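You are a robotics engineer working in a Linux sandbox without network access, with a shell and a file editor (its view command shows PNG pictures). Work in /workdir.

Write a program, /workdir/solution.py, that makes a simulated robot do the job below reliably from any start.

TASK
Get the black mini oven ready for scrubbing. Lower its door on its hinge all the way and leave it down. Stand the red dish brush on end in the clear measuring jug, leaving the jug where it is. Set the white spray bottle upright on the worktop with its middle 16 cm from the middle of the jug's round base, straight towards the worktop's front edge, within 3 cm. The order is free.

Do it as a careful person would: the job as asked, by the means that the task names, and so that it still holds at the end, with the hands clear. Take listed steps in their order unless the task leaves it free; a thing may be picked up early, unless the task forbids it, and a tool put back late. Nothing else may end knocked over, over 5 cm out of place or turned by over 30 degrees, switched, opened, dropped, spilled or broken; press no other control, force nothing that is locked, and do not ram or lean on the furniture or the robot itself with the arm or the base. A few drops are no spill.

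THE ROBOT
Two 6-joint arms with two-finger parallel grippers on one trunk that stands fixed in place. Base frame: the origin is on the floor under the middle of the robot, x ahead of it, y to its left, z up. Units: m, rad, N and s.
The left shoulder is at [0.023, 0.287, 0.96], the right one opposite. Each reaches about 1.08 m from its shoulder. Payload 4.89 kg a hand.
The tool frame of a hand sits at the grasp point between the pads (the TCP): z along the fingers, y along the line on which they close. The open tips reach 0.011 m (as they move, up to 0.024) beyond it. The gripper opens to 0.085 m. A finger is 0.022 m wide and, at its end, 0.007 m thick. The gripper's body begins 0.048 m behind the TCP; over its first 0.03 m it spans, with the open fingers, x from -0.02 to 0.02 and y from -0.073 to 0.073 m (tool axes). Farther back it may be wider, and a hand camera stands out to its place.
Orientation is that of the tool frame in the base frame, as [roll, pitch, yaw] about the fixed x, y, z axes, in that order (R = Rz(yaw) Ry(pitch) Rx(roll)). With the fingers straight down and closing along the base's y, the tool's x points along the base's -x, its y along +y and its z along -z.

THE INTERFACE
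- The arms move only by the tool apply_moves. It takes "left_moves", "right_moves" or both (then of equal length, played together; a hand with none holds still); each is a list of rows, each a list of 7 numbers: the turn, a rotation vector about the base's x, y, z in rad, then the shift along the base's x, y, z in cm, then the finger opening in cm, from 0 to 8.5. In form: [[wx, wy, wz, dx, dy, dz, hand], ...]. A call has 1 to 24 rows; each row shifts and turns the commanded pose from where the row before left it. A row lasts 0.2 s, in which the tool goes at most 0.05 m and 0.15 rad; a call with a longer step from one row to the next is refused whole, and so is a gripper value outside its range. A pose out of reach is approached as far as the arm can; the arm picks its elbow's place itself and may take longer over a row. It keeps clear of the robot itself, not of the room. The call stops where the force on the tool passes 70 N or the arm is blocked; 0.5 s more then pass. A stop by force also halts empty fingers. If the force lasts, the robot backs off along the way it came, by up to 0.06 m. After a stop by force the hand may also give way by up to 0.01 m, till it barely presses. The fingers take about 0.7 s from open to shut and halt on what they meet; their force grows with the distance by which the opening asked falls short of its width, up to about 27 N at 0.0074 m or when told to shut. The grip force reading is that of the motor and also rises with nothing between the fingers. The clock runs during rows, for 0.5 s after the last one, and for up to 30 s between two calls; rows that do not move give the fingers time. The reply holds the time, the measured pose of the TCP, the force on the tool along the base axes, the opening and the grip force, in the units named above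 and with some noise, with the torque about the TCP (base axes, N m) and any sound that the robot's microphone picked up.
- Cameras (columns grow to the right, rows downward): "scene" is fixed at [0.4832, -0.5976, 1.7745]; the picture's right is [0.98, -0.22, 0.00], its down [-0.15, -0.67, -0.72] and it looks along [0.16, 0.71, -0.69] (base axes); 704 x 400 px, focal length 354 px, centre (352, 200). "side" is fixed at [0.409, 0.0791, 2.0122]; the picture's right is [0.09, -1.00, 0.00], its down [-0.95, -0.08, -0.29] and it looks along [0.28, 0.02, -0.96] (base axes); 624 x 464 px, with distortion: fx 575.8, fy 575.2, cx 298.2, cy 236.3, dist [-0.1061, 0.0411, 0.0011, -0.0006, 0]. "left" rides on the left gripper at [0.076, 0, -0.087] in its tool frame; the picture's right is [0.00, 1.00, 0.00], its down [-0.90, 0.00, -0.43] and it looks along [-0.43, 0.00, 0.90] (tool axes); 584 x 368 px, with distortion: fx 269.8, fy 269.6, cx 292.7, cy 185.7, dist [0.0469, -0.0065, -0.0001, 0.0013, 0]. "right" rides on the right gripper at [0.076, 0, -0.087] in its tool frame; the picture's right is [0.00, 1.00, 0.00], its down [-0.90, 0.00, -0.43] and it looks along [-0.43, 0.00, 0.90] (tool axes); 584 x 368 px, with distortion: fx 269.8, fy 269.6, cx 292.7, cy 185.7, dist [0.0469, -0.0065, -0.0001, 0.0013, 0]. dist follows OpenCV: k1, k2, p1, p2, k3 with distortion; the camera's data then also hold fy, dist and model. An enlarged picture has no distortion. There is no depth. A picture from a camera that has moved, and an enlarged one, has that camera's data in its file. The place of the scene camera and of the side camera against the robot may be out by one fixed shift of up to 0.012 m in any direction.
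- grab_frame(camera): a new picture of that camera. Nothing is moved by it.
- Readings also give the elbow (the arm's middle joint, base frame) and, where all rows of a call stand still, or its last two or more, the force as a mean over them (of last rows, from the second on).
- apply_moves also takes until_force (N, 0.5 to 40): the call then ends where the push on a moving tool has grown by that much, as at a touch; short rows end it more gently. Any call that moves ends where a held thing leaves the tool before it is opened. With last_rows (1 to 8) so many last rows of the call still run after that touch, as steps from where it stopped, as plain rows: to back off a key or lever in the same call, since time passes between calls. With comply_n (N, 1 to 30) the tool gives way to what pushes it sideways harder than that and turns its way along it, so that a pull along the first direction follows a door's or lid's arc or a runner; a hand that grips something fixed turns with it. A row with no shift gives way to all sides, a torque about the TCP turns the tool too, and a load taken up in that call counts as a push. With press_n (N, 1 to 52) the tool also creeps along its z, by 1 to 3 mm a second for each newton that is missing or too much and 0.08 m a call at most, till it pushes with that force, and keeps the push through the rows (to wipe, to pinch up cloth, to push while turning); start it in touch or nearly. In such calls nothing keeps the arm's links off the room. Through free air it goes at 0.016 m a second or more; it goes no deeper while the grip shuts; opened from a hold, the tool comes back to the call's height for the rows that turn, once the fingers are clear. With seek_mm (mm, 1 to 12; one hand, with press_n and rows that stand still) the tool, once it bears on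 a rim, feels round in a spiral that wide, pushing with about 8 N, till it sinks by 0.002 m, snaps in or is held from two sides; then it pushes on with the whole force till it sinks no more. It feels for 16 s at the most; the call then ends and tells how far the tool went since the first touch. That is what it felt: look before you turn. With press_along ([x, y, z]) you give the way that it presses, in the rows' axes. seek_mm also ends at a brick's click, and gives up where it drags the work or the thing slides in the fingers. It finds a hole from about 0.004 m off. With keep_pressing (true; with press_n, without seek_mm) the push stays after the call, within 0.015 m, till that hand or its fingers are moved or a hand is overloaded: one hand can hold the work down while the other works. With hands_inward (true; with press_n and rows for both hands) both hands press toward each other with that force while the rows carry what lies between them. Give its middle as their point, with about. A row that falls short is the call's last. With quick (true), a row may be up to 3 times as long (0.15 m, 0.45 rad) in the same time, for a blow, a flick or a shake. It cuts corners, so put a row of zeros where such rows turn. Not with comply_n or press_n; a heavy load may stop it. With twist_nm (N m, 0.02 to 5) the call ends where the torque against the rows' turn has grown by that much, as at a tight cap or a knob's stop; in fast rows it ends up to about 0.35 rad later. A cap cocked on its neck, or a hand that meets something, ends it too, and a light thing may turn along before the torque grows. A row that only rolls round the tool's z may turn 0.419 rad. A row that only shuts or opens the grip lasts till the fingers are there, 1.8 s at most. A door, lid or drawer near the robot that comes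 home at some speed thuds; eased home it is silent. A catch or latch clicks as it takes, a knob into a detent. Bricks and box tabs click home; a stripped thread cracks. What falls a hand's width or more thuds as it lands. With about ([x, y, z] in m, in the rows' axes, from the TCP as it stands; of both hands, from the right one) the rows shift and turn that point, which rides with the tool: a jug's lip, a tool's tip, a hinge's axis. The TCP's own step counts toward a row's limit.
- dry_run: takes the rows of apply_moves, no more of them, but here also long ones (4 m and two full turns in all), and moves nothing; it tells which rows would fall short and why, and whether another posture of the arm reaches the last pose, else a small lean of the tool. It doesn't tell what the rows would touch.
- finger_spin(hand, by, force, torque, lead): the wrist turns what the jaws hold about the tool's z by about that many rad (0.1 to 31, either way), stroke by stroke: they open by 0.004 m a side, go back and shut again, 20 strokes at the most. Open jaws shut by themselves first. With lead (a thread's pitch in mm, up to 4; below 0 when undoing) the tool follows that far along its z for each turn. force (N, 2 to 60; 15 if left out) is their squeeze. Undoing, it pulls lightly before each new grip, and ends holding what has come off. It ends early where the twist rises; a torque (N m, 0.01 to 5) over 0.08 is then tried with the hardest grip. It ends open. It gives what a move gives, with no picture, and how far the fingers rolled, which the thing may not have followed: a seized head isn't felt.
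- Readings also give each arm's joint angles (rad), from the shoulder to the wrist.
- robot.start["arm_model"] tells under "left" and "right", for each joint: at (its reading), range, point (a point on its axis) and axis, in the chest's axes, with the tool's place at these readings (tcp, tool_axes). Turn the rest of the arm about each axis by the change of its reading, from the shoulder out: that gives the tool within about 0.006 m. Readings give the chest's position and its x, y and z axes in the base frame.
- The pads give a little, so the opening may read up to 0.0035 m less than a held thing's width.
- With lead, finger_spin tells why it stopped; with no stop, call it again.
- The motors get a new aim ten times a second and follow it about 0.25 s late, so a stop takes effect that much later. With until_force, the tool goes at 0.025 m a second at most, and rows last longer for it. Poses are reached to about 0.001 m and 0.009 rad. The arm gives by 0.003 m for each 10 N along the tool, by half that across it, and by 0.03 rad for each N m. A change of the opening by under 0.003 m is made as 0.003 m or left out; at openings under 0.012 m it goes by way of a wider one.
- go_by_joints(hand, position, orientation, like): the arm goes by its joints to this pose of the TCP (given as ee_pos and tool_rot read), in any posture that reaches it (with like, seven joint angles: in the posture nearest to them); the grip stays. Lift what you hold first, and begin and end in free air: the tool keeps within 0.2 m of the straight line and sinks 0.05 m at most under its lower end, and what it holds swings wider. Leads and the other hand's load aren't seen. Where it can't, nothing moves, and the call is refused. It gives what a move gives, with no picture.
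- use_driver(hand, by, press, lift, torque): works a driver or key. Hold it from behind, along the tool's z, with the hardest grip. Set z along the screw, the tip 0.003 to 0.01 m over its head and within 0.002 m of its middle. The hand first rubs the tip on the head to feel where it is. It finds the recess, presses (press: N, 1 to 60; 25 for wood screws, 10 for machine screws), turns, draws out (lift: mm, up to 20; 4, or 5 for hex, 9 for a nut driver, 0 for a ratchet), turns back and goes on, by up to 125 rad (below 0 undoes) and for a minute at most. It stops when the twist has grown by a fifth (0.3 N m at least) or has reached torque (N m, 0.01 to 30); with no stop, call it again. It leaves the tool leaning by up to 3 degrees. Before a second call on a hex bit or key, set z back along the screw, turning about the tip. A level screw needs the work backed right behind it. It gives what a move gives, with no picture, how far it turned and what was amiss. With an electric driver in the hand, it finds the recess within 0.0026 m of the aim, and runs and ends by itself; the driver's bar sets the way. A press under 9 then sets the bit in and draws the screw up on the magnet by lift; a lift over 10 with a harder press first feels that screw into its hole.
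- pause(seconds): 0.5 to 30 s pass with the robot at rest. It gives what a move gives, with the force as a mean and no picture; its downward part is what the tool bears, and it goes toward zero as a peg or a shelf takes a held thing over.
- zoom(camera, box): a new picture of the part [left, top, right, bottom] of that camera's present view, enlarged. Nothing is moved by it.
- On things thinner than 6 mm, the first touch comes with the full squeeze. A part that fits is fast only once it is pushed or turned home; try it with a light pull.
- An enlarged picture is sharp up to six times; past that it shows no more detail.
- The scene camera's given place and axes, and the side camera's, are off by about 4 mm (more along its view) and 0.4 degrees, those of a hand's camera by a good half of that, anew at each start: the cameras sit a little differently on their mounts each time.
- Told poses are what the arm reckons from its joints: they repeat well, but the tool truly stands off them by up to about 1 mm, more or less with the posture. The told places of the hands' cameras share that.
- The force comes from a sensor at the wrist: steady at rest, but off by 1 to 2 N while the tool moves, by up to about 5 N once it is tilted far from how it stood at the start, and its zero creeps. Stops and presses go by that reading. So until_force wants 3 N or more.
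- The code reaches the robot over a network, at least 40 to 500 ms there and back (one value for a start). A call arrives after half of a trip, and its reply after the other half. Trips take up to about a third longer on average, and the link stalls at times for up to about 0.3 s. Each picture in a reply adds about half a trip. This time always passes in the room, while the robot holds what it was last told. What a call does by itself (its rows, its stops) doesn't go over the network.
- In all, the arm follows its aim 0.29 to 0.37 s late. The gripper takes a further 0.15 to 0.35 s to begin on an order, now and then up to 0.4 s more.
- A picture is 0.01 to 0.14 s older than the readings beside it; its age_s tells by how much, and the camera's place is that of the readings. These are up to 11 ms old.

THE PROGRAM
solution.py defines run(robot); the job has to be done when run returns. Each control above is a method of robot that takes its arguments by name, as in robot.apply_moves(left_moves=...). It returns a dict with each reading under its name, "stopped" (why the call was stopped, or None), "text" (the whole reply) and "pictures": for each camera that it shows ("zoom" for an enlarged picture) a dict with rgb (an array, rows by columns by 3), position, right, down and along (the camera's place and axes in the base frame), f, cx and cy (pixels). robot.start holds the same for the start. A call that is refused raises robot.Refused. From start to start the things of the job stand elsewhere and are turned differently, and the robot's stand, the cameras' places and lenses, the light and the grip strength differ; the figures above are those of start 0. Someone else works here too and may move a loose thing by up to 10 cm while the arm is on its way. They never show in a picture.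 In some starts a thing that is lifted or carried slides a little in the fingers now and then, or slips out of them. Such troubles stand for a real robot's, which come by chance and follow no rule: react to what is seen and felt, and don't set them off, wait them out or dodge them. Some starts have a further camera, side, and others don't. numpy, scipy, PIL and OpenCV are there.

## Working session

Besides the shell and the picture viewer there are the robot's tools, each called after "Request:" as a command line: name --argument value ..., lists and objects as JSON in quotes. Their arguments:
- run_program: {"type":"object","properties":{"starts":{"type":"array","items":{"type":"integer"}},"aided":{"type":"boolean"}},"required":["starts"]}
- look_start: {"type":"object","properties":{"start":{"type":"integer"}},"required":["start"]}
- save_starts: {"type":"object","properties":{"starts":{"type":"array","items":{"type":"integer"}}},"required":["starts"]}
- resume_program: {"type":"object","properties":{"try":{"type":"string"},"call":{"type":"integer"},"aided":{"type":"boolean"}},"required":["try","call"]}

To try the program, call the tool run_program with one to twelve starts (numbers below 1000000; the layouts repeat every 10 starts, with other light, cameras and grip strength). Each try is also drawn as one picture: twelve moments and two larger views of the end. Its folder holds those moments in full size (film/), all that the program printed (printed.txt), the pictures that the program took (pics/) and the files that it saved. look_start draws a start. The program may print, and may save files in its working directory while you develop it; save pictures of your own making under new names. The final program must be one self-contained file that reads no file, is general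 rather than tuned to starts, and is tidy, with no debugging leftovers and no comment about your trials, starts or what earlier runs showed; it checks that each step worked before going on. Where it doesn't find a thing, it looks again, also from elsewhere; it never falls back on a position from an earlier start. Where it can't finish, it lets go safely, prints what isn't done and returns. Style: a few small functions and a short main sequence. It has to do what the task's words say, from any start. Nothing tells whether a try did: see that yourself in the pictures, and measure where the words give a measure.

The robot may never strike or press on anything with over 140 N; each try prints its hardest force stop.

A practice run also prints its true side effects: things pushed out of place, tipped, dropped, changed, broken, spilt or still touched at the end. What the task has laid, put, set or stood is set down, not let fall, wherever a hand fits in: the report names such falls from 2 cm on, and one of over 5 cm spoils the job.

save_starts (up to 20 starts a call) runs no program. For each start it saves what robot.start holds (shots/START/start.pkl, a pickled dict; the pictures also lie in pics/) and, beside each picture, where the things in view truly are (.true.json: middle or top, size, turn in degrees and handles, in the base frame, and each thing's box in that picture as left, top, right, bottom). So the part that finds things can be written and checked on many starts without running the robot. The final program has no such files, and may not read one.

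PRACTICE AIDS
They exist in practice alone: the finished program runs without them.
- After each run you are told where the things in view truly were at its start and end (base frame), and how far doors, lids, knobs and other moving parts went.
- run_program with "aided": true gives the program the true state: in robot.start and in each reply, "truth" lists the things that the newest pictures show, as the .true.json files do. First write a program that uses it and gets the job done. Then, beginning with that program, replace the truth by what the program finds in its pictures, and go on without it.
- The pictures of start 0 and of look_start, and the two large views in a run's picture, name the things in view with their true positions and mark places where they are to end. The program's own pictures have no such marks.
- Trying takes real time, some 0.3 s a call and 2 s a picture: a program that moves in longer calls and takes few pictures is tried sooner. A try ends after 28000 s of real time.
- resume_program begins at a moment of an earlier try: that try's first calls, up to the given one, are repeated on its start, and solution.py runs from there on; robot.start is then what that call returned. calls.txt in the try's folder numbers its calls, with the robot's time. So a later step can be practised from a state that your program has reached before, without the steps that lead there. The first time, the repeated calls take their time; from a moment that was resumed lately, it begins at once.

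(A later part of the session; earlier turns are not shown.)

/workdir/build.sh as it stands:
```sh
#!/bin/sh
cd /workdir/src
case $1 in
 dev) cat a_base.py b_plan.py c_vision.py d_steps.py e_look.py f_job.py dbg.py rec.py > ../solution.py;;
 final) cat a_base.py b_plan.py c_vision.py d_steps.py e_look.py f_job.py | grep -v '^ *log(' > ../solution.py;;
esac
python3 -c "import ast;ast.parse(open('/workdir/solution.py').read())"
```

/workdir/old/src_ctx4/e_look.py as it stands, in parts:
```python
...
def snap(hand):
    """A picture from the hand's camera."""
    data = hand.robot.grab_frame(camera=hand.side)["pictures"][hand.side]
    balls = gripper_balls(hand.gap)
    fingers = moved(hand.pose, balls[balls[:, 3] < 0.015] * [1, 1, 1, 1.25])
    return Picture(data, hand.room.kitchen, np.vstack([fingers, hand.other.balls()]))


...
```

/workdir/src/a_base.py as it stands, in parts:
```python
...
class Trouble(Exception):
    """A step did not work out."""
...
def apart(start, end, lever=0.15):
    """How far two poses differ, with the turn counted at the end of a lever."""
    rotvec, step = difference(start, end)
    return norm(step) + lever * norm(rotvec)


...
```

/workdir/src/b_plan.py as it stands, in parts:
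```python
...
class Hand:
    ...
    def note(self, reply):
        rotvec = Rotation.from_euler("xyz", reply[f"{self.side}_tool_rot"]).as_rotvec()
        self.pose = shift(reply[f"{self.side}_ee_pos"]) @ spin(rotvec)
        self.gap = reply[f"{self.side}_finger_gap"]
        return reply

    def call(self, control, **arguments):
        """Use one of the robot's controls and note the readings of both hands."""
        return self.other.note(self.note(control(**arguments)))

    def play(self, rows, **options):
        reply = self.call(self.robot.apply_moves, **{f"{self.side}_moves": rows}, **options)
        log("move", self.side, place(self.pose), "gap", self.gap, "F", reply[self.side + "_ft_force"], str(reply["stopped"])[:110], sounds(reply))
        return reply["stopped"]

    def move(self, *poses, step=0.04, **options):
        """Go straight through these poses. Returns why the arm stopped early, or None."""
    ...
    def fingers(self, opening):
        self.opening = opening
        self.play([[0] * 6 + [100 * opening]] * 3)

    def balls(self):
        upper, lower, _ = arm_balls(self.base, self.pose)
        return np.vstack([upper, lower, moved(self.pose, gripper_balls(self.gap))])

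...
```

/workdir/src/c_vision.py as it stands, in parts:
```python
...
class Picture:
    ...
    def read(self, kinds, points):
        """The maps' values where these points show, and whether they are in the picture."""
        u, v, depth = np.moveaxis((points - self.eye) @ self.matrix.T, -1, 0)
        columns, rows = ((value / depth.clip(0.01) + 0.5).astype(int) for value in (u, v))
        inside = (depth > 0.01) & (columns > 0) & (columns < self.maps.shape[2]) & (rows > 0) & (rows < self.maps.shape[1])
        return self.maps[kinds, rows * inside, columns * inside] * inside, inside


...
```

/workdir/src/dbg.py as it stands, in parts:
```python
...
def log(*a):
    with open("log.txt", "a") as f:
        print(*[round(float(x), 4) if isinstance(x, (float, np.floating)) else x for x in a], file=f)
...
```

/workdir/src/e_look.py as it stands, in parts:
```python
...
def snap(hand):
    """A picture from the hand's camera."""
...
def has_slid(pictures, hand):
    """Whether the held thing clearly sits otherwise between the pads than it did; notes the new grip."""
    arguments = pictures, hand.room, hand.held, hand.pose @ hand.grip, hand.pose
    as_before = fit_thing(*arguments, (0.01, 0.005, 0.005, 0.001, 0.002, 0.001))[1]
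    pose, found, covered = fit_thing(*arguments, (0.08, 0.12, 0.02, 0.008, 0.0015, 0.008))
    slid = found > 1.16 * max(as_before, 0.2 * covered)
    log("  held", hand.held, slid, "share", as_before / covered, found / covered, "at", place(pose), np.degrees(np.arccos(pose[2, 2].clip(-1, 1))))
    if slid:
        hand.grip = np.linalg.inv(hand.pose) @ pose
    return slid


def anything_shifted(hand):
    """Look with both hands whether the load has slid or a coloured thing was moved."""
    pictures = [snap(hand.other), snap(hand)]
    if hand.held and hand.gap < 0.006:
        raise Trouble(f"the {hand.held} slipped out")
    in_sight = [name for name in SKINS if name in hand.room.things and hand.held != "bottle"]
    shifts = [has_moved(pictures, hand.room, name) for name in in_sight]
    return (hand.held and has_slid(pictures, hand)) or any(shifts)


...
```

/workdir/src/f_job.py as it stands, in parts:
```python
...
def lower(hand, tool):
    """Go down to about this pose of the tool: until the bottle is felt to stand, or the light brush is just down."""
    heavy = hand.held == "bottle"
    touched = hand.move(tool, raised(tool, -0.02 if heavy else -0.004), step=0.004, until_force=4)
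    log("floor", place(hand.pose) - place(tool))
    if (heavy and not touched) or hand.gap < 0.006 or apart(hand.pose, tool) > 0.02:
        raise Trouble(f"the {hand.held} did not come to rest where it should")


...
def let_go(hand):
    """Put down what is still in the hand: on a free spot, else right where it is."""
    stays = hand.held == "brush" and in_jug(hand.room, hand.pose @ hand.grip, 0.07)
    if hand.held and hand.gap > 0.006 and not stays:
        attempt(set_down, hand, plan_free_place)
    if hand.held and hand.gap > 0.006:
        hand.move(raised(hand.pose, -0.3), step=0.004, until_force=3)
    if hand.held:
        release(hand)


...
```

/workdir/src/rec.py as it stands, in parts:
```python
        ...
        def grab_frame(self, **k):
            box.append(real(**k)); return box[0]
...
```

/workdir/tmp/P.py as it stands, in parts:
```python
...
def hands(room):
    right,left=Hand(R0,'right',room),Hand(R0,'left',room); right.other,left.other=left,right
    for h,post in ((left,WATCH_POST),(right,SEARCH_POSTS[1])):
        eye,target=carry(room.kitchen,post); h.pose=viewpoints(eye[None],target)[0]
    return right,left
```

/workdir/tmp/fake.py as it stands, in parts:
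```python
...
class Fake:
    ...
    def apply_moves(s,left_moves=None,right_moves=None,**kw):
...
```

Request:
run_program --starts '[57,59,53,54,55,56,58]' --aided true

```text
start 57: the program crashed; ended at 3 s after 3 calls; force stops 0; side effects: oven door was not taken as far as it goes; picture: runs/018_start57/film.png
truly, at the start (base frame, m): mini oven door middle [0.777, 0.359, 1.053], turned to -0.0 degrees (shut 0.0, open 88.0); dish brush middle [0.722, -0.176, 0.93], turned -117.0 degrees; jug top [0.934, -0.178, 0.914], turned -90.0 degrees; spray bottle middle [0.97, 0.018, 1.045], turned -90.0 degrees
truly, at the end (base frame, m): mini oven door middle [0.777, 0.359, 1.053], turned to -0.0 degrees (shut 0.0, open 88.0); dish brush middle [0.722, -0.176, 0.93], turned -117.0 degrees; jug top [0.934, -0.178, 0.914], turned -90.0 degrees; spray bottle middle [0.97, 0.018, 1.045], turned -90.0 degrees
truly, parts that move: mini oven door turns from 0 (shut) to 88 (open) degrees: -0 at the start, -0 to -0 on the way, -0 at the end
Traceback (most recent call last):
  File "solution.py", line 1256, in run
    attempt(find_kitchen, right)
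    ~~~~~~~^^^^^^^^^^^^^^^^^^^^^
  File "solution.py", line 1138, in attempt
    step(hand, *arguments)
    ~~~~^^^^^^^^^^^^^^^^^^
  File "solution.py", line 951, in find_kitchen
    pictures = [snap(left), snap(right)]
                ~~~~^^^^^^
  File "solution.py", line 1289, in snap
    try: picture = _snap(hand)
                   ~~~~~^^^^^^
  File "solution.py", line 927, in snap
    data = hand.call(hand.robot.grab_frame, camera=hand.side)["pictures"][hand.side]
           ~~~~~~~~~^^^^^^^^^^^^^^^^^^^^^^^^^^^^^^^^^^^^^^^^^
  File "solution.py", line 314, in call
    return self.other.note(self.note(control(**arguments)))
                           ~~~~~~~~~^^^^^^^^^^^^^^^^^^^^^^
  File "solution.py", line 307, in note
    rotvec = Rotation.from_euler("xyz", reply[f"{self.side}_tool_rot"]).as_rotvec()
                                        ~~~~~^^^^^^^^^^^^^^^^^^^^^^^^^
KeyError: 'left_tool_rot'

start 59: the program crashed; ended at 4 s after 3 calls; force stops 0; side effects: oven door was not taken as far as it goes; picture: runs/018_start59/film.png
truly, at the start (base frame, m): mini oven door middle [0.827, 0.259, 1.053], turned to -0.0 degrees (shut 0.0, open 88.0); dish brush middle [0.729, -0.039, 0.93], turned 65.0 degrees; jug top [0.968, -0.313, 0.914], turned -90.0 degrees; spray bottle middle [1.027, -0.122, 1.045], turned -90.0 degrees
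truly, at the end (base frame, m): mini oven door middle [0.827, 0.259, 1.053], turned to -0.0 degrees (shut 0.0, open 88.0); dish brush middle [0.729, -0.039, 0.93], turned 65.0 degrees; jug top [0.968, -0.313, 0.914], turned -90.0 degrees; spray bottle middle [1.027, -0.122, 1.045], turned -90.0 degrees
truly, parts that move: mini oven door turns from 0 (shut) to 88 (open) degrees: -0 at the start, -0 to -0 on the way, -0 at the end
Traceback (most recent call last):
  File "solution.py", line 1256, in run
    attempt(find_kitchen, right)
    ~~~~~~~^^^^^^^^^^^^^^^^^^^^^
  File "solution.py", line 1138, in attempt
    step(hand, *arguments)
    ~~~~^^^^^^^^^^^^^^^^^^
  File "solution.py", line 951, in find_kitchen
    pictures = [snap(left), snap(right)]
                ~~~~^^^^^^
  File "solution.py", line 1289, in snap
    try: picture = _snap(hand)
                   ~~~~~^^^^^^
  File "solution.py", line 927, in snap
    data = hand.call(hand.robot.grab_frame, camera=hand.side)["pictures"][hand.side]
           ~~~~~~~~~^^^^^^^^^^^^^^^^^^^^^^^^^^^^^^^^^^^^^^^^^
  File "solution.py", line 314, in call
    return self.other.note(self.note(control(**arguments)))
                           ~~~~~~~~~^^^^^^^^^^^^^^^^^^^^^^
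  File "solution.py", line 307, in note
    rotvec = Rotation.from_euler("xyz", reply[f"{self.side}_tool_rot"]).as_rotvec()
                                        ~~~~~^^^^^^^^^^^^^^^^^^^^^^^^^
KeyError: 'left_tool_rot'

start 53: the program crashed; ended at 4 s after 3 calls; force stops 0; side effects: oven door was not taken as far as it goes; picture: runs/018_start53/film.png
truly, at the start (base frame, m): mini oven door middle [0.827, 0.309, 1.053], turned to -0.0 degrees (shut 0.0, open 88.0); dish brush middle [0.851, -0.103, 0.93], turned 140.0 degrees; jug top [0.93, -0.328, 0.914], turned -90.0 degrees; spray bottle middle [1.024, -0.141, 1.045], turned -90.0 degrees
truly, at the end (base frame, m): mini oven door middle [0.827, 0.309, 1.053], turned to -0.0 degrees (shut 0.0, open 88.0); dish brush middle [0.851, -0.103, 0.93], turned 140.0 degrees; jug top [0.93, -0.328, 0.914], turned -90.0 degrees; spray bottle middle [1.024, -0.141, 1.045], turned -90.0 degrees
truly, parts that move: mini oven door turns from 0 (shut) to 88 (open) degrees: -0 at the start, -0 to -0 on the way, -0 at the end
Traceback (most recent call last):
  File "solution.py", line 1256, in run
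    attempt(find_kitchen, right)
    ~~~~~~~^^^^^^^^^^^^^^^^^^^^^
  File "solution.py", line 1138, in attempt
    step(hand, *arguments)
    ~~~~^^^^^^^^^^^^^^^^^^
  File "solution.py", line 951, in find_kitchen
    pictures = [snap(left), snap(right)]
                ~~~~^^^^^^
  File "solution.py", line 1289, in snap
    try: picture = _snap(hand)
                   ~~~~~^^^^^^
  File "solution.py", line 927, in snap
    data = hand.call(hand.robot.grab_frame, camera=hand.side)["pictures"][hand.side]
           ~~~~~~~~~^^^^^^^^^^^^^^^^^^^^^^^^^^^^^^^^^^^^^^^^^
  File "solution.py", line 314, in call
    return self.other.note(self.note(control(**arguments)))
                           ~~~~~~~~~^^^^^^^^^^^^^^^^^^^^^^
  File "solution.py", line 307, in note
    rotvec = Rotation.from_euler("xyz", reply[f"{self.side}_tool_rot"]).as_rotvec()
                                        ~~~~~^^^^^^^^^^^^^^^^^^^^^^^^^
KeyError: 'left_tool_rot'

start 54: the program crashed; ended at 4 s after 3 calls; force stops 0; side effects: oven door was not taken as far as it goes; picture: runs/018_start54/film.png
truly, at the start (base frame, m): mini oven door middle [0.727, 0.359, 1.053], turned to -0.0 degrees (shut 0.0, open 88.0); dish brush middle [0.625, 0.151, 0.93], turned 147.0 degrees; jug top [0.889, -0.156, 0.914], turned -90.0 degrees; spray bottle middle [0.919, 0.035, 1.045], turned -90.0 degrees
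truly, at the end (base frame, m): mini oven door middle [0.727, 0.359, 1.053], turned to -0.0 degrees (shut 0.0, open 88.0); dish brush middle [0.625, 0.151, 0.93], turned 147.0 degrees; jug top [0.889, -0.156, 0.914], turned -90.0 degrees; spray bottle middle [0.919, 0.035, 1.045], turned -90.0 degrees
truly, parts that move: mini oven door turns from 0 (shut) to 88 (open) degrees: -0 at the start, -0 to -0 on the way, -0 at the end
Traceback (most recent call last):
  File "solution.py", line 1256, in run
    attempt(find_kitchen, right)
    ~~~~~~~^^^^^^^^^^^^^^^^^^^^^
  File "solution.py", line 1138, in attempt
    step(hand, *arguments)
    ~~~~^^^^^^^^^^^^^^^^^^
  File "solution.py", line 951, in find_kitchen
    pictures = [snap(left), snap(right)]
                ~~~~^^^^^^
  File "solution.py", line 1289, in snap
    try: picture = _snap(hand)
                   ~~~~~^^^^^^
  File "solution.py", line 927, in snap
    data = hand.call(hand.robot.grab_frame, camera=hand.side)["pictures"][hand.side]
           ~~~~~~~~~^^^^^^^^^^^^^^^^^^^^^^^^^^^^^^^^^^^^^^^^^
  File "solution.py", line 314, in call
    return self.other.note(self.note(control(**arguments)))
                           ~~~~~~~~~^^^^^^^^^^^^^^^^^^^^^^
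  File "solution.py", line 307, in note
    rotvec = Rotation.from_euler("xyz", reply[f"{self.side}_tool_rot"]).as_rotvec()
                                        ~~~~~^^^^^^^^^^^^^^^^^^^^^^^^^
KeyError: 'left_tool_rot'

start 55: the program crashed; ended at 4 s after 3 calls; force stops 0; side effects: oven door was not taken as far as it goes; picture: runs/018_start55/film.png
truly, at the start (base frame, m): mini oven door middle [0.727, 0.359, 1.053], turned to -0.0 degrees (shut 0.0, open 88.0); dish brush middle [0.681, -0.042, 0.93], turned -167.0 degrees; jug top [0.808, -0.187, 0.914], turned -90.0 degrees; spray bottle middle [0.925, -0.157, 1.045], turned -90.0 degrees
truly, at the end (base frame, m): mini oven door middle [0.727, 0.359, 1.053], turned to -0.0 degrees (shut 0.0, open 88.0); dish brush middle [0.681, -0.042, 0.93], turned -167.0 degrees; jug top [0.808, -0.187, 0.914], turned -90.0 degrees; spray bottle middle [0.925, -0.157, 1.045], turned -90.0 degrees
truly, parts that move: mini oven door turns from 0 (shut) to 88 (open) degrees: -0 at the start, -0 to -0 on the way, -0 at the end
Traceback (most recent call last):
  File "solution.py", line 1256, in run
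    attempt(find_kitchen, right)
    ~~~~~~~^^^^^^^^^^^^^^^^^^^^^
  File "solution.py", line 1138, in attempt
    step(hand, *arguments)
    ~~~~^^^^^^^^^^^^^^^^^^
  File "solution.py", line 951, in find_kitchen
    pictures = [snap(left), snap(right)]
                ~~~~^^^^^^
  File "solution.py", line 1289, in snap
    try: picture = _snap(hand)
                   ~~~~~^^^^^^
  File "solution.py", line 927, in snap
    data = hand.call(hand.robot.grab_frame, camera=hand.side)["pictures"][hand.side]
           ~~~~~~~~~^^^^^^^^^^^^^^^^^^^^^^^^^^^^^^^^^^^^^^^^^
  File "solution.py", line 314, in call
    return self.other.note(self.note(control(**arguments)))
                           ~~~~~~~~~^^^^^^^^^^^^^^^^^^^^^^
  File "solution.py", line 307, in note
    rotvec = Rotation.from_euler("xyz", reply[f"{self.side}_tool_rot"]).as_rotvec()
                                        ~~~~~^^^^^^^^^^^^^^^^^^^^^^^^^
KeyError: 'left_tool_rot'

start 56: the program crashed; ended at 3 s after 3 calls; force stops 0; side effects: oven door was not taken as far as it goes; picture: runs/018_start56/film.png
truly, at the start (base frame, m): mini oven door middle [0.777, 0.409, 1.053], turned to -0.0 degrees (shut 0.0, open 88.0); dish brush middle [0.756, -0.118, 0.93], turned -126.0 degrees; jug top [0.933, -0.128, 0.914], turned -90.0 degrees; spray bottle middle [0.976, 0.085, 1.045], turned -90.0 degrees; mini oven temperature dial middle [0.763, 0.188, 1.102], turned to 0.0 degrees (shut 0.0, open 270.0)
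truly, at the end (base frame, m): mini oven door middle [0.777, 0.409, 1.053], turned to -0.0 degrees (shut 0.0, open 88.0); dish brush middle [0.756, -0.118, 0.93], turned -126.0 degrees; jug top [0.933, -0.128, 0.914], turned -90.0 degrees; spray bottle middle [0.976, 0.085, 1.045], turned -90.0 degrees
truly, parts that move: mini oven door turns from 0 (shut) to 88 (open) degrees: -0 at the start, -0 to -0 on the way, -0 at the end; mini oven temperature dial turns from 0 (shut) to 270 (open) degrees: 0 at the start, 0 to 0 on the way, 0 at the end
Traceback (most recent call last):
  File "solution.py", line 1256, in run
    attempt(find_kitchen, right)
    ~~~~~~~^^^^^^^^^^^^^^^^^^^^^
  File "solution.py", line 1138, in attempt
    step(hand, *arguments)
    ~~~~^^^^^^^^^^^^^^^^^^
  File "solution.py", line 951, in find_kitchen
    pictures = [snap(left), snap(right)]
                ~~~~^^^^^^
  File "solution.py", line 1289, in snap
    try: picture = _snap(hand)
                   ~~~~~^^^^^^
  File "solution.py", line 927, in snap
    data = hand.call(hand.robot.grab_frame, camera=hand.side)["pictures"][hand.side]
           ~~~~~~~~~^^^^^^^^^^^^^^^^^^^^^^^^^^^^^^^^^^^^^^^^^
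  File "solution.py", line 314, in call
    return self.other.note(self.note(control(**arguments)))
                           ~~~~~~~~~^^^^^^^^^^^^^^^^^^^^^^
  File "solution.py", line 307, in note
    rotvec = Rotation.from_euler("xyz", reply[f"{self.side}_tool_rot"]).as_rotvec()
                                        ~~~~~^^^^^^^^^^^^^^^^^^^^^^^^^
KeyError: 'left_tool_rot'

start 58: the program crashed; ended at 5 s after 3 calls; force stops 0; side effects: oven door was not taken as far as it goes; picture: runs/018_start58/film.png
truly, at the start (base frame, m): mini oven door middle [0.627, 0.359, 1.053], turned to -0.0 degrees (shut 0.0, open 88.0); dish brush middle [0.53, -0.107, 0.93], turned 61.0 degrees; jug top [0.705, -0.184, 0.914], turned -90.0 degrees; spray bottle middle [0.814, 0.042, 1.045], turned -90.0 degrees; mini oven temperature dial middle [0.613, 0.139, 1.102], turned to 0.0 degrees (shut 0.0, open 270.0); mini oven timer dial middle [0.613, 0.139, 1.004], turned to 0.0 degrees (shut 0.0, open 270.0)
truly, at the end (base frame, m): mini oven door middle [0.627, 0.359, 1.053], turned to -0.0 degrees (shut 0.0, open 88.0); dish brush middle [0.53, -0.107, 0.93], turned 61.0 degrees; jug top [0.705, -0.184, 0.914], turned -90.0 degrees; spray bottle middle [0.814, 0.042, 1.045], turned -90.0 degrees; mini oven temperature dial middle [0.613, 0.139, 1.102], turned to 0.0 degrees (shut 0.0, open 270.0); mini oven timer dial middle [0.613, 0.139, 1.004], turned to 0.0 degrees (shut 0.0, open 270.0)
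truly, parts that move: mini oven door turns from 0 (shut) to 88 (open) degrees: -0 at the start, -0 to -0 on the way, -0 at the end; mini oven temperature dial turns from 0 (shut) to 270 (open) degrees: 0 at the start, 0 to 0 on the way, 0 at the end; mini oven timer dial turns from 0 (shut) to 270 (open) degrees: 0 at the start, 0 to 0 on the way, 0 at the end
Traceback (most recent call last):
  File "solution.py", line 1256, in run
    attempt(find_kitchen, right)
    ~~~~~~~^^^^^^^^^^^^^^^^^^^^^
  File "solution.py", line 1138, in attempt
    step(hand, *arguments)
    ~~~~^^^^^^^^^^^^^^^^^^
  File "solution.py", line 951, in find_kitchen
    pictures = [snap(left), snap(right)]
                ~~~~^^^^^^
  File "solution.py", line 1289, in snap
    try: picture = _snap(hand)
                   ~~~~~^^^^^^
  File "solution.py", line 927, in snap
    data = hand.call(hand.robot.grab_frame, camera=hand.side)["pictures"][hand.side]
           ~~~~~~~~~^^^^^^^^^^^^^^^^^^^^^^^^^^^^^^^^^^^^^^^^^
  File "solution.py", line 314, in call
    return self.other.note(self.note(control(**arguments)))
                           ~~~~~~~~~^^^^^^^^^^^^^^^^^^^^^^
  File "solution.py", line 307, in note
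    rotvec = Rotation.from_euler("xyz", reply[f"{self.side}_tool_rot"]).as_rotvec()
                                        ~~~~~^^^^^^^^^^^^^^^^^^^^^^^^^
KeyError: 'left_tool_rot'
```

```bash
cd /workdir && python3 - <<'EOF'
def sub(f, a, b, n=1):
    s=open(f).read(); assert s.count(a)>=1, (f,a); open(f,'w').write(s.replace(a,b) if n==0 else s.replace(a,b,n))
B='src/b_plan.py'
sub(B,'''        return reply

    def call(self, control, **arguments):
        """Use one of the robot's controls and note the readings of both hands."""
        return self.other.note(self.note(control(**arguments)))

    def play(self, rows, **options):
        reply = self.call(self.robot.apply_moves, **{f"{self.side}_moves": rows}, **options)
''','''
    def play(self, rows, **options):
        reply = self.robot.apply_moves(**{f"{self.side}_moves": rows}, **options)
        self.note(reply)
        self.other.note(reply)
''')
sub(B,'''    def balls(self):
''','''    def loaded(self):
        return self.held is not None and self.gap > 0.006

    def check_grip(self):
        if self.held and not self.loaded():
            raise Trouble(f"the {self.held} slipped out")

    def balls(self):
''')
E='src/e_look.py'
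sub(E,'hand.call(hand.robot.grab_frame, camera=hand.side)','hand.robot.grab_frame(camera=hand.side)')
sub(E,'''    pictures = [snap(hand.other), snap(hand)]
    if hand.held and hand.gap < 0.006:
        raise Trouble(f"the {hand.held} slipped out")
''','''    hand.check_grip()
    pictures = [snap(hand.other), snap(hand)]
''')
sub(E,'''    if slid:
        hand.grip = np.linalg.inv(hand.pose) @ pose
''','''    if slid:
        hand.fingers(0)
        hand.check_grip()
        hand.grip = np.linalg.inv(hand.pose) @ pose
''')
F='src/f_job.py'
sub(F,'''    if (heavy and not touched) or hand.gap < 0.006 or apart(hand.pose, tool) > 0.02:
''','''    hand.check_grip()
    if (heavy and not touched) or apart(hand.pose, tool) > 0.02:
''')
sub(F,'if hand.held and hand.gap > 0.006 and not stays:','if hand.loaded() and not stays:')
sub(F,'if hand.held and hand.gap > 0.006:','if hand.loaded():')
EOF
./build.sh dev; rm -rf runs/018_*
```

```text
(no output)
```

Request:
run_program --starts '[59]' --aided true

```text
start 59: the program ran to its end; ended at 252 s after 163 calls; force stops 0; side effects: none; picture: runs/019_start59/film.png
truly, at the start (base frame, m): mini oven door middle [0.827, 0.259, 1.053], turned to -0.0 degrees (shut 0.0, open 88.0); dish brush middle [0.729, -0.039, 0.93], turned 65.0 degrees; jug top [0.968, -0.313, 0.914], turned -90.0 degrees; spray bottle middle [1.027, -0.122, 1.045], turned -90.0 degrees
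truly, at the end (base frame, m): mini oven door middle [0.707, 0.259, 0.948], turned to 82.7 degrees (shut 0.0, open 88.0); dish brush middle [0.958, -0.352, 1.029], turned 63.0 degrees; jug top [0.968, -0.313, 0.914], turned -90.0 degrees; spray bottle middle [0.812, -0.314, 1.045], turned -93.0 degrees; right red kitchen unit worktop top [0.908, 0.223, 0.91], turned -90.0 degrees; spray bottle trigger middle [0.814, -0.277, 1.135], turned to -0.0 degrees (shut 0.0, open 20.0); mini oven temperature dial middle [0.813, 0.039, 1.102], turned to 0.0 degrees (shut 0.0, open 270.0); mini oven timer dial middle [0.813, 0.039, 1.004], turned to 0.0 degrees (shut 0.0, open 270.0)
truly, parts that move: mini oven door turns from 0 (shut) to 88 (open) degrees: -0 at the start, -0 to 82.7 on the way, 82.7 at the end; mini oven temperature dial turns from 0 (shut) to 270 (open) degrees: 0 at the start, 0 to 0 on the way, 0 at the end; mini oven timer dial turns from 0 (shut) to 270 (open) degrees: 0 at the start, 0 to 0 on the way, 0 at the end; spray bottle trigger turns from 0 (shut) to 20 (open) degrees: -0 at the start, -0 to -0 on the way, -0 at the end; top right red kitchen unit drawer slides from 0 (shut) to 475 (open) mm: 0 at the start, 0 to 0 on the way, 0 at the end
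place_bottle: something changed on the way to the bottle
```

```bash
cd /workdir && awk '/^bottle grip/{n++} n==1' runs/019_start59/log.txt | cut -c1-220 | head -30
```

```text
bottle grip 320.0 20.0 180.0 0.0278 0.0056
route right gap 0.0447 cost 0.8519 [ 0.614 -0.375  1.307  0.636 -0.368  1.297  0.707 -0.333  1.277  0.967 -0.198  1.138]
move right [ 0.636 -0.368  1.297] gap 0.0464 F [0.3, -0.6, 2.1] None 
  truth 43 [('dish brus', [0.958, -0.352, 1.029], 63.0, 108), ('jug', [0.968, -0.313, 0.914], -90.0, None), ('spray bot', [1.027, -0.122, 1.045], -90.0, 0)] -0.0 [0.827, 0.22, 0.932]
  still brush 0.3147 0.0064
  still bottle 0.7859 0.0215
move right [ 0.66  -0.356  1.291] gap 0.0464 F [0.4, -2.2, 1.6] None 
  truth 45 [('dish brus', [0.958, -0.352, 1.029], 63.0, 108), ('jug', [0.968, -0.313, 0.914], -90.0, None), ('spray bot', [1.027, -0.122, 1.045], -90.0, 0)] -0.0 [0.827, 0.22, 0.932]
  still brush 0.3561 0.0119
  still bottle 0.6902 0.0117
move right [ 0.684 -0.345  1.284] gap 0.0464 F [1.1, -2.0, 2.4] None 
  truth 47 [('dish brus', [0.958, -0.352, 1.029], 63.0, 108), ('jug', [0.968, -0.313, 0.914], -90.0, None), ('spray bot', [1.027, -0.122, 1.045], -90.0, 0)] -0.0 [0.827, 0.22, 0.932]
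  still brush 0.1467 0.0102
  search brush [ 1.002 -0.42   1.021] yaw -25.8414 up -0.4686 share 0.6095 found 0.0032 [-0.806  0.596  1.     0.816  0.964  0.786]
  still bottle 0.5197 0.0176
TROUBLE something changed on the way to the bottle
post right (-0.29, -0.34, 1.37) [0. 0. 0.]
move right [ 0.623 -0.131  1.303] gap 0.0464 F [0.5, -0.3, 0.6] None 
move right [ 0.622 -0.131  1.303] gap 0.0852 F [0.1, -0.3, 1.1] None 
  truth 48 [('dish brus', [0.958, -0.352, 1.029], 63.0, 108), ('jug', [0.968, -0.313, 0.914], -90.0, None), ('spray bot', [1.027, -0.122, 1.045], -90.0, 0)] -0.0 [0.827, 0.22, 0.932]
post left (-0.36, -0.02, 1.36) [0. 0. 0.]
post right (-0.29, -0.64, 1.37) [0. 0. 0.]
move right [ 0.613 -0.377  1.308] gap 0.0852 F [0.4, -0.1, 1.3] None 
  truth 50 [('dish brus', [0.958, -0.352, 1.029], 63.0, 108), ('jug', [0.968, -0.313, 0.914], -90.0, None), ('spray bot', [1.027, -0.122, 1.045], -90.0, 0)] -0.0 [0.827, 0.22, 0.932]
  search bottle [ 1.022 -0.124  0.91 ] yaw 90.9717 up 1.0 share 0.8481 found 0.0255 [1.    0.574 0.606 0.084 0.05  0.003]
  search brush [ 0.956 -0.355  1.026] yaw 33.9919 up -0.3227 share 0.3979 found 0.0054 [-0.755 -0.754  1.     0.896  0.095  0.343]
  search jug [ 0.963 -0.311  0.91 ] -93.0 0.8003 0.7854
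DUE ['place_bottle', 'lower_door']
```

Request:
run_program --starts '[57,63,64,65,66,68]' --aided true

```text
start 57: the program ran to its end; ended at 219 s after 143 calls; force stops 0; side effects: none; picture: runs/020_start57/film.png
truly, at the start (base frame, m): mini oven door middle [0.777, 0.359, 1.053], turned to -0.0 degrees (shut 0.0, open 88.0); dish brush middle [0.722, -0.176, 0.93], turned -117.0 degrees; jug top [0.934, -0.178, 0.914], turned -90.0 degrees; spray bottle middle [0.97, 0.018, 1.045], turned -90.0 degrees
truly, at the end (base frame, m): mini oven door middle [0.657, 0.359, 0.948], turned to 82.7 degrees (shut 0.0, open 88.0); dish brush middle [0.93, -0.215, 1.025], turned 51.0 degrees; jug top [0.934, -0.178, 0.914], turned -90.0 degrees; spray bottle middle [0.769, -0.174, 1.045], turned -90.0 degrees; right red kitchen unit worktop top [0.858, 0.322, 0.91], turned -90.0 degrees; spray bottle trigger middle [0.769, -0.138, 1.135], turned to -0.0 degrees (shut 0.0, open 20.0); mini oven temperature dial middle [0.763, 0.138, 1.102], turned to 0.0 degrees (shut 0.0, open 270.0); mini oven timer dial middle [0.763, 0.138, 1.004], turned to 0.0 degrees (shut 0.0, open 270.0)
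truly, parts that move: mini oven door turns from 0 (shut) to 88 (open) degrees: -0 at the start, -0 to 82.7 on the way, 82.7 at the end; mini oven temperature dial turns from 0 (shut) to 270 (open) degrees: 0 at the start, 0 to 0 on the way, 0 at the end; mini oven timer dial turns from 0 (shut) to 270 (open) degrees: 0 at the start, 0 to 0 on the way, 0 at the end; spray bottle trigger turns from 0 (shut) to 20 (open) degrees: -0 at the start, -0 to -0 on the way, -0 at the end; top right red kitchen unit drawer slides from 0 (shut) to 475 (open) mm: 0 at the start, 0 to 0 on the way, 0 at the end; second right red kitchen unit drawer slides from 0 (shut) to 475 (open) mm: 0 at the start, 0 to 0 on the way, 0 at the end; right red kitchen unit cupboard door turns from 0 (shut) to 94 (open) degrees: 0 at the start, 0 to 0 on the way, 0 at the end

start 63: the program ran to its end; ended at 284 s after 190 calls; force stops 0; side effects: none; picture: runs/020_start63/film.png
truly, at the start (base frame, m): mini oven door middle [0.827, 0.309, 1.053], turned to -0.0 degrees (shut 0.0, open 88.0); dish brush middle [0.851, -0.103, 0.93], turned 140.0 degrees; jug top [0.93, -0.328, 0.914], turned -90.0 degrees; spray bottle middle [1.024, -0.14, 1.045], turned -90.0 degrees
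truly, at the end (base frame, m): mini oven door middle [0.707, 0.309, 0.948], turned to 82.7 degrees (shut 0.0, open 88.0); dish brush middle [0.901, -0.35, 1.027], turned 32.0 degrees; jug top [0.927, -0.322, 0.914], turned -84.0 degrees; spray bottle middle [0.767, -0.319, 1.045], turned -90.0 degrees; right red kitchen unit worktop top [0.908, 0.273, 0.91], turned -90.0 degrees; spray bottle trigger middle [0.767, -0.282, 1.135], turned to -0.0 degrees (shut 0.0, open 20.0); mini oven temperature dial middle [0.813, 0.089, 1.102], turned to 0.0 degrees (shut 0.0, open 270.0); measuring jug middle [0.928, -0.336, 0.982], turned -84.0 degrees; mini oven timer dial middle [0.813, 0.089, 1.004], turned to 0.0 degrees (shut 0.0, open 270.0)
truly, parts that move: mini oven door turns from 0 (shut) to 88 (open) degrees: -0 at the start, -0 to 82.7 on the way, 82.7 at the end; mini oven temperature dial turns from 0 (shut) to 270 (open) degrees: 0 at the start, 0 to 0 on the way, 0 at the end; mini oven timer dial turns from 0 (shut) to 270 (open) degrees: 0 at the start, 0 to 0 on the way, 0 at the end; spray bottle trigger turns from 0 (shut) to 20 (open) degrees: -0 at the start, -0 to -0 on the way, -0 at the end; top right red kitchen unit drawer slides from 0 (shut) to 475 (open) mm: 0 at the start, 0 to 0 on the way, 0 at the end; second right red kitchen unit drawer slides from 0 (shut) to 475 (open) mm: 0 at the start, 0 to 0 on the way, 0 at the end

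start 64: the program ran to its end; ended at 462 s after 287 calls; force stops 0; side effects: none; picture: runs/020_start64/film.png
truly, at the start (base frame, m): mini oven door middle [0.727, 0.359, 1.053], turned to -0.0 degrees (shut 0.0, open 88.0); dish brush middle [0.625, 0.151, 0.93], turned 147.0 degrees; jug top [0.889, -0.156, 0.914], turned -90.0 degrees; spray bottle middle [0.919, 0.035, 1.045], turned -90.0 degrees
truly, at the end (base frame, m): mini oven door middle [0.607, 0.359, 0.948], turned to 82.7 degrees (shut 0.0, open 88.0); dish brush middle [0.907, -0.132, 1.023], turned -146.0 degrees; jug top [0.889, -0.157, 0.914], turned -91.0 degrees; spray bottle middle [0.729, -0.155, 1.045], turned -89.0 degrees; right red kitchen unit worktop top [0.808, 0.322, 0.91], turned -90.0 degrees; spray bottle trigger middle [0.728, -0.118, 1.135], turned to -0.0 degrees (shut 0.0, open 20.0); mini oven temperature dial middle [0.713, 0.138, 1.102], turned to 0.0 degrees (shut 0.0, open 270.0); mini oven timer dial middle [0.713, 0.138, 1.004], turned to 0.0 degrees (shut 0.0, open 270.0)
truly, parts that move: mini oven door turns from 0 (shut) to 88 (open) degrees: -0 at the start, -0 to 82.7 on the way, 82.7 at the end; mini oven temperature dial turns from 0 (shut) to 270 (open) degrees: 0 at the start, 0 to 0 on the way, 0 at the end; mini oven timer dial turns from 0 (shut) to 270 (open) degrees: 0 at the start, 0 to 0 on the way, 0 at the end; spray bottle trigger turns from 0 (shut) to 20 (open) degrees: -0 at the start, -0 to -0 on the way, -0 at the end; right red kitchen unit cupboard door turns from 0 (shut) to 94 (open) degrees: 0 at the start, 0 to 0 on the way, 0 at the end; top right red kitchen unit drawer slides from 0 (shut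) to 475 (open) mm: 0 at the start, 0 to 0 on the way, 0 at the end
stand_brush: the brush slipped out
stand_brush: the brush slipped out

start 65: the program ran to its end; ended at 246 s after 153 calls; force stops 0; side effects: none; picture: runs/020_start65/film.png
truly, at the start (base frame, m): mini oven door middle [0.727, 0.359, 1.053], turned to -0.0 degrees (shut 0.0, open 88.0); dish brush middle [0.681, -0.042, 0.93], turned -167.0 degrees; jug top [0.808, -0.187, 0.914], turned -90.0 degrees; spray bottle middle [0.925, -0.158, 1.045], turned -90.0 degrees; mini oven temperature dial middle [0.713, 0.138, 1.102], turned to 0.0 degrees (shut 0.0, open 270.0)
truly, at the end (base frame, m): mini oven door middle [0.607, 0.359, 0.948], turned to 82.7 degrees (shut 0.0, open 88.0); dish brush middle [0.796, -0.224, 1.026], turned 43.0 degrees; jug top [0.808, -0.187, 0.914], turned -90.0 degrees; spray bottle middle [0.647, -0.185, 1.045], turned -109.0 degrees; right red kitchen unit worktop top [0.808, 0.322, 0.91], turned -90.0 degrees; spray bottle trigger middle [0.659, -0.15, 1.135], turned to -0.0 degrees (shut 0.0, open 20.0); mini oven temperature dial middle [0.713, 0.138, 1.102], turned to 0.0 degrees (shut 0.0, open 270.0); mini oven timer dial middle [0.713, 0.138, 1.004], turned to 0.0 degrees (shut 0.0, open 270.0); measuring jug middle [0.808, -0.202, 0.982], turned -90.0 degrees
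truly, parts that move: mini oven door turns from 0 (shut) to 88 (open) degrees: -0 at the start, -0 to 82.7 on the way, 82.7 at the end; mini oven temperature dial turns from 0 (shut) to 270 (open) degrees: 0 at the start, 0 to 0 on the way, 0 at the end; mini oven timer dial turns from 0 (shut) to 270 (open) degrees: 0 at the start, 0 to 0 on the way, 0 at the end; spray bottle trigger turns from 0 (shut) to 20 (open) degrees: -0 at the start, -0 to -0 on the way, -0 at the end; top right red kitchen unit drawer slides from 0 (shut) to 475 (open) mm: 0 at the start, 0 to 0 on the way, 0 at the end; right red kitchen unit cupboard door turns from 0 (shut) to 94 (open) degrees: 0 at the start, 0 to 0 on the way, 0 at the end

start 66: the program ran to its end; ended at 226 s after 145 calls; force stops 0; side effects: none; picture: runs/020_start66/film.png
truly, at the start (base frame, m): mini oven door middle [0.777, 0.409, 1.053], turned to -0.0 degrees (shut 0.0, open 88.0); dish brush middle [0.756, -0.118, 0.93], turned -126.0 degrees; jug top [0.933, -0.128, 0.914], turned -90.0 degrees; spray bottle middle [0.976, 0.085, 1.045], turned -90.0 degrees
truly, at the end (base frame, m): mini oven door middle [0.657, 0.409, 0.948], turned to 82.7 degrees (shut 0.0, open 88.0); dish brush middle [0.907, -0.156, 1.026], turned 30.0 degrees; jug top [0.933, -0.128, 0.914], turned -90.0 degrees; spray bottle middle [0.775, -0.132, 1.045], turned -90.0 degrees; right red kitchen unit worktop top [0.858, 0.372, 0.91], turned -90.0 degrees; spray bottle trigger middle [0.776, -0.095, 1.135], turned to -0.0 degrees (shut 0.0, open 20.0); mini oven temperature dial middle [0.763, 0.188, 1.102], turned to 0.0 degrees (shut 0.0, open 270.0); mini oven timer dial middle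 [0.763, 0.188, 1.004], turned to 0.0 degrees (shut 0.0, open 270.0)
truly, parts that move: mini oven door turns from 0 (shut) to 88 (open) degrees: -0 at the start, -0 to 82.7 on the way, 82.7 at the end; mini oven temperature dial turns from 0 (shut) to 270 (open) degrees: 0 at the start, 0 to 0 on the way, 0 at the end; mini oven timer dial turns from 0 (shut) to 270 (open) degrees: 0 at the start, 0 to 0 on the way, 0 at the end; spray bottle trigger turns from 0 (shut) to 20 (open) degrees: -0 at the start, -0 to -0 on the way, -0 at the end; top right red kitchen unit drawer slides from 0 (shut) to 475 (open) mm: 0 at the start, 0 to 0 on the way, 0 at the end; second right red kitchen unit drawer slides from 0 (shut) to 475 (open) mm: 0 at the start, 0 to 0 on the way, 0 at the end; right red kitchen unit cupboard door turns from 0 (shut) to 94 (open) degrees: 0 at the start, 0 to 0 on the way, 0 at the end

start 68: the program ran to its end; ended at 232 s after 148 calls; force stops 0; side effects: none; picture: runs/020_start68/film.png
truly, at the start (base frame, m): mini oven door middle [0.627, 0.359, 1.053], turned to -0.0 degrees (shut 0.0, open 88.0); dish brush middle [0.53, -0.107, 0.93], turned 61.0 degrees; jug top [0.705, -0.184, 0.914], turned -90.0 degrees; spray bottle middle [0.814, 0.041, 1.045], turned -90.0 degrees; mini oven temperature dial middle [0.613, 0.138, 1.102], turned to 0.0 degrees (shut 0.0, open 270.0)
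truly, at the end (base frame, m): mini oven door middle [0.507, 0.359, 0.948], turned to 82.7 degrees (shut 0.0, open 88.0); dish brush middle [0.687, -0.209, 1.023], turned 31.0 degrees; jug top [0.705, -0.184, 0.914], turned -90.0 degrees; spray bottle middle [0.546, -0.199, 1.045], turned -107.0 degrees; right red kitchen unit worktop top [0.708, 0.322, 0.91], turned -90.0 degrees; spray bottle trigger middle [0.557, -0.164, 1.135], turned to -0.0 degrees (shut 0.0, open 20.0); mini oven temperature dial middle [0.613, 0.138, 1.102], turned to 0.0 degrees (shut 0.0, open 270.0); mini oven timer dial middle [0.613, 0.138, 1.004], turned to 0.0 degrees (shut 0.0, open 270.0); measuring jug middle [0.705, -0.199, 0.982], turned -90.0 degrees
truly, parts that move: mini oven door turns from 0 (shut) to 88 (open) degrees: -0 at the start, -0 to 82.7 on the way, 82.7 at the end; mini oven temperature dial turns from 0 (shut) to 270 (open) degrees: 0 at the start, 0 to 0 on the way, 0 at the end; mini oven timer dial turns from 0 (shut) to 270 (open) degrees: 0 at the start, 0 to 0 on the way, 0 at the end; spray bottle trigger turns from 0 (shut) to 20 (open) degrees: -0 at the start, -0 to -0 on the way, -0 at the end; top right red kitchen unit drawer slides from 0 (shut) to 475 (open) mm: 0 at the start, 0 to 0 on the way, 0 at the end; second right red kitchen unit drawer slides from 0 (shut) to 475 (open) mm: 0 at the start, 0 to 0 on the way, 0 at the end; right red kitchen unit cupboard door turns from 0 (shut) to 94 (open) degrees: 0 at the start, 0 to 0 on the way, 0 at the end
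```

```bash
cd /workdir && cat > tmp/show.sh <<'EOF'
#!/bin/sh
grep -v "^move\|  still\|^post\|^route\|held .* False" /workdir/runs/$1/log.txt | sed -e "s/)\] -\?[0-9.]* \[[^]]*\]$//" -e "s/'dish brus'/B/;s/'jug'/J/;s/'spray bot'/S/;s/, None//" | awk '/truth/{k=$0; sub(/truth [0-9]+/,"",k); if(k==last) next; last=k} {print}' | cut -c1-170
EOF
chmod +x tmp/show.sh; tmp/show.sh 020_start63; echo; tmp/show.sh 020_start68 | sed -n '/^bottle grip/,/^door/p'
```

```text
  truth 2 [(B, [0.851, -0.103, 0.93], 140.0, 0), (J, [0.93, -0.328, 0.914], -90.0), (S, [1.024, -0.14, 1.045], -90.0, 0
  search oven [0.826 0.266 0.   ] -0.2137 0.7296
  search oven [0.826 0.266 0.   ] -0.2565 0.7898
  search bottle [ 1.026 -0.145  0.91 ] yaw 94.2403 up 1.0 share 0.7835 found 0.0255 [ 1.     0.294  0.675 -0.042  0.035  0.014]
  search brush [ 0.854 -0.105  0.93 ] yaw 140.0844 up 1.0 share 0.7861 found 0.0179 [1.    0.412 0.728 0.737 0.639 0.623]
  search jug [ 0.927 -0.331  0.91 ] -84.0 0.7319 0.7293
DUE ['stand_brush', 'place_bottle', 'lower_door']
brush grip right -0.047 10.0 -12.0 0.0 0.0334 0.015 0.0174
  near brush 0.8973 0.0242 [ 0.851 -0.103  0.93 ] 139.6061 change 0.0049
  near brush 0.9108 0.0281 [ 0.85  -0.102  0.93 ] 139.7667 change 0.0012
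  truth 20 [(B, [0.851, -0.103, 0.969], 140.0, 0), (J, [0.93, -0.328, 0.914], -90.0), (S, [1.024, -0.14, 1.045], -90.0, 0
  jug still [0.611] [0.697]
insertion 13 0.0159
  truth 23 [(B, [0.794, -0.113, 0.985], 140.0, 7), (J, [0.93, -0.328, 0.914], -90.0), (S, [1.024, -0.14, 1.045], -90.0, 0
  truth 25 [(B, [0.799, -0.162, 1.037], 140.0, 29), (J, [0.93, -0.328, 0.914], -90.0), (S, [1.024, -0.14, 1.045], -90.0, 0
  truth 27 [(B, [0.808, -0.21, 1.09], 137.0, 51), (J, [0.93, -0.328, 0.914], -90.0), (S, [1.024, -0.14, 1.045], -90.0, 0
  truth 29 [(B, [0.82, -0.26, 1.149], 122.0, 72), (J, [0.93, -0.328, 0.914], -90.0), (S, [1.024, -0.14, 1.045], -90.0, 0
  truth 31 [(B, [0.834, -0.309, 1.216], 61.0, 94), (J, [0.93, -0.328, 0.914], -90.0), (S, [1.024, -0.14, 1.045], -90.0, 0
  truth 33 [(B, [0.919, -0.345, 1.209], 55.0, 94), (J, [0.93, -0.328, 0.914], -90.0), (S, [1.024, -0.14, 1.045], -90.0, 0
  jug still [1.] [0.917]
insertion 13 0.0159
floor [-0.     0.001 -0.003]
  truth 35 [(B, [0.907, -0.346, 1.022], 33.0, 114), (J, [0.931, -0.328, 0.914], -90.0), (S, [1.024, -0.14, 1.045], -90.0, 0
  search bottle [ 1.024 -0.145  0.91 ] yaw 92.9157 up 1.0 share 0.7979 found 0.0261 [ 1.     0.302  0.634  0.032 -0.027  0.012]
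  search brush [ 0.897 -0.346  1.022] yaw 43.2824 up -0.1811 share 0.3622 found 0.0044 [-0.97  -1.146  0.976  0.753  1.     0.715]
  search jug [ 0.928 -0.331  0.91 ] -90.0 0.753 0.9664
DUE ['place_bottle', 'lower_door']
bottle grip
brush grip right -0.08 40.0 -180.0 0.0 0.0166 0.015 0.0
  near brush 0.8213 0.0193 [ 0.9   -0.352  1.02 ] 38.7159 change 0.0242
  near brush 0.8148 0.0234 [ 0.9   -0.352  1.02 ] 38.4884 change 0.0034
  truth 53 [(B, [0.901, -0.338, 1.196], 48.0, 117), (J, [0.927, -0.322, 0.914], -84.0), (S, [1.024, -0.14, 1.045], -90.0, 0
  held brush True share 0.6993 0.8768 at [ 0.895 -0.344  1.19 ] 112.3161
  jug still [1.] [0.867]
insertion 16 0.0286
  truth 56 [(B, [0.925, -0.337, 1.203], 45.0, 118), (J, [0.927, -0.322, 0.914], -84.0), (S, [1.024, -0.14, 1.045], -90.0, 0
  truth 58 [(B, [0.936, -0.344, 1.214], 37.0, 107), (J, [0.927, -0.322, 0.914], -84.0), (S, [1.024, -0.14, 1.045], -90.0, 0
  truth 60 [(B, [0.927, -0.34, 1.21], 41.0, 100), (J, [0.927, -0.322, 0.914], -84.0), (S, [1.024, -0.14, 1.045], -90.0, 0
  jug still [1.] [0.87]
insertion 16 0.0286
floor [ 0.     0.    -0.001]
  truth 62 [(B, [0.901, -0.35, 1.027], 32.0, 110), (J, [0.927, -0.322, 0.914], -84.0), (S, [1.024, -0.14, 1.045], -90.0, 0
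  search bottle [ 1.025 -0.145  0.91 ] yaw 92.2662 up 1.0 share 0.7932 found 0.0259 [ 1.     0.288  0.609 -0.03  -0.013 -0.013]
  search brush [ 0.895 -0.35   1.024] yaw 41.6812 up -0.255 share 0.4286 found 0.0047 [-1.005 -0.944  0.851  0.784 -0.733  1.   ]
  search jug [ 0.924 -0.326  0.91 ] -87.0 0.7364 0.9218
DUE ['place_bottle', 'lower_door']
bottle grip 310.0 25.0 0.0 0.0063 0.0009
  near bottle 0.7642 0.0191 [ 1.022 -0.148  0.91 ] 90.6427 change 0.0063
  near bottle 0.7725 0.0187 [ 1.021 -0.147  0.91 ] 88.1434 change 0.0034
  truth 78 [(B, [0.901, -0.35, 1.027], 32.0, 110), (J, [0.927, -0.322, 0.914], -84.0), (S, [1.025, -0.142, 1.062], -90.0, 0
  jug still [1.] [0.886]
set down [ 0.764 -0.325  0.91 ] 88.0642 0.04
  truth 81 [(B, [0.901, -0.35, 1.027], 32.0, 110), (J, [0.927, -0.322, 0.914], -84.0), (S, [0.905, -0.142, 1.063], -90.0, 0
  truth 83 [(B, [0.901, -0.35, 1.027], 32.0, 110), (J, [0.927, -0.322, 0.914], -84.0), (S, [0.836, -0.19, 1.063], -90.0, 0
  truth 85 [(B, [0.901, -0.35, 1.027], 32.0, 110), (J, [0.927, -0.322, 0.914], -84.0), (S, [0.767, -0.239, 1.063], -90.0, 0
  truth 87 [(B, [0.901, -0.35, 1.027], 32.0, 110), (J, [0.927, -0.322, 0.914], -84.0), (S, [0.767, -0.319, 1.063], -90.0, 0
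  jug still [1.] [0.891]
set down [ 0.764 -0.325  0.91 ] 88.1298 0.04
floor [ 0.001 -0.     0.   ]
  truth 89 [(B, [0.901, -0.35, 1.027], 32.0, 110), (J, [0.927, -0.322, 0.914], -84.0), (S, [0.767, -0.319, 1.045], -90.0, 0
  search bottle [ 0.768 -0.324  0.91 ] yaw 91.9782 up 1.0 share 0.7394 found 0.0202 [ 1.     0.026  0.038 -0.054  0.05  -0.074]
  search brush [ 0.893 -0.349  1.023] yaw 13.5471 up -0.4068 share 0.2837 found 0.0027 [-2.171 -2.179  1.    -0.927 -0.874 -1.217]
  search jug [ 0.922 -0.322  0.91 ] -87.0 0.4632 1.0024
  search brush [ 0.895 -0.349  1.024] yaw 38.0905 up -0.2693 share 0.4431 found 0.0067 [-0.637 -0.722  0.878  0.858  1.     0.645]
DUE ['lower_door']
  search door 1.0 0.7341 0.2829
door plan left [ 0.  0. 90.] 0.0172
pressed [0.001 0.    0.009]
  search door 84.5 0.8867 0.2461
  search bottle [ 0.768 -0.324  0.91 ] yaw 91.6241 up 1.0 share 0.7463 found 0.0204 [ 1.     0.028 -0.055  0.03  -0.075  0.053]
  search brush [ 0.895 -0.35   1.023] yaw 13.2672 up -0.4122 share 0.3071 found 0.0028 [-1.982 -1.994  1.    -0.743 -0.991 -0.691]
  search jug [ 0.924 -0.323  0.91 ] -87.0 0.4665 1.0148
  search brush [ 0.896 -0.349  1.024] yaw 36.9908 up -0.2752 share 0.4423 found 0.0066 [-0.626 -0.642  0.872  0.868  1.     0.683]
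DUE []

bottle grip 5.0 20.0 0.0 0.0449 0.0077
  near bottle 0.711 0.0081 [0.817 0.043 0.91 ] 89.1594 change 0.0073
  near bottle 0.7501 0.009 [0.814 0.041 0.91 ] 94.3005 change 0.0084
  truth 55 [(B, [0.687, -0.209, 1.023], 31.0, 104), (J, [0.705, -0.184, 0.914], -90.0), (S, [0.809, 0.049, 1.055], -89.0, 4
  held bottle True share 0.5487 0.7348 at [0.811 0.048 0.923] 1.2897
  jug still [1.] [0.9]
set down [ 0.547 -0.185  0.91 ] 73.2843 0.038
  truth 58 [(B, [0.687, -0.209, 1.023], 31.0, 104), (J, [0.705, -0.184, 0.914], -90.0), (S, [0.763, -0.01, 1.092], -95.0, 3
  truth 60 [(B, [0.687, -0.209, 1.023], 31.0, 104), (J, [0.705, -0.184, 0.914], -90.0), (S, [0.634, -0.019, 1.076], -95.0, 3
  truth 62 [(B, [0.687, -0.209, 1.023], 31.0, 104), (J, [0.705, -0.184, 0.914], -90.0), (S, [0.509, -0.031, 1.056], -95.0, 3
  truth 64 [(B, [0.687, -0.209, 1.023], 31.0, 104), (J, [0.705, -0.184, 0.914], -90.0), (S, [0.528, -0.109, 1.056], -101.0, 3
  truth 66 [(B, [0.687, -0.209, 1.023], 31.0, 104), (J, [0.705, -0.184, 0.914], -90.0), (S, [0.546, -0.189, 1.053], -108.0, 3
  jug still [1.] [0.906]
set down [ 0.547 -0.185  0.91 ] 73.3523 0.0379
floor [-0.     0.     0.012]
  truth 68 [(B, [0.687, -0.209, 1.023], 31.0, 104), (J, [0.705, -0.184, 0.914], -90.0), (S, [0.546, -0.199, 1.045], -107.0, 0
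  search bottle [ 0.547 -0.202  0.91 ] yaw 72.9044 up 1.0 share 0.7995 found 0.0227 [ 1.     0.219  0.113 -0.004  0.039 -0.102]
  search brush [ 0.688 -0.21   1.023] yaw 34.9878 up -0.1326 share 0.5434 found 0.0059 [-0.776 -1.19   0.586  0.732  1.     0.648]
  search jug [ 0.71  -0.186  0.91 ] -90.0 0.6064 0.9734
DUE ['lower_door']
  search door 0.0 0.7717 0.3631
door plan right [ -0.07  20.   -90.  ] 0.0112
```

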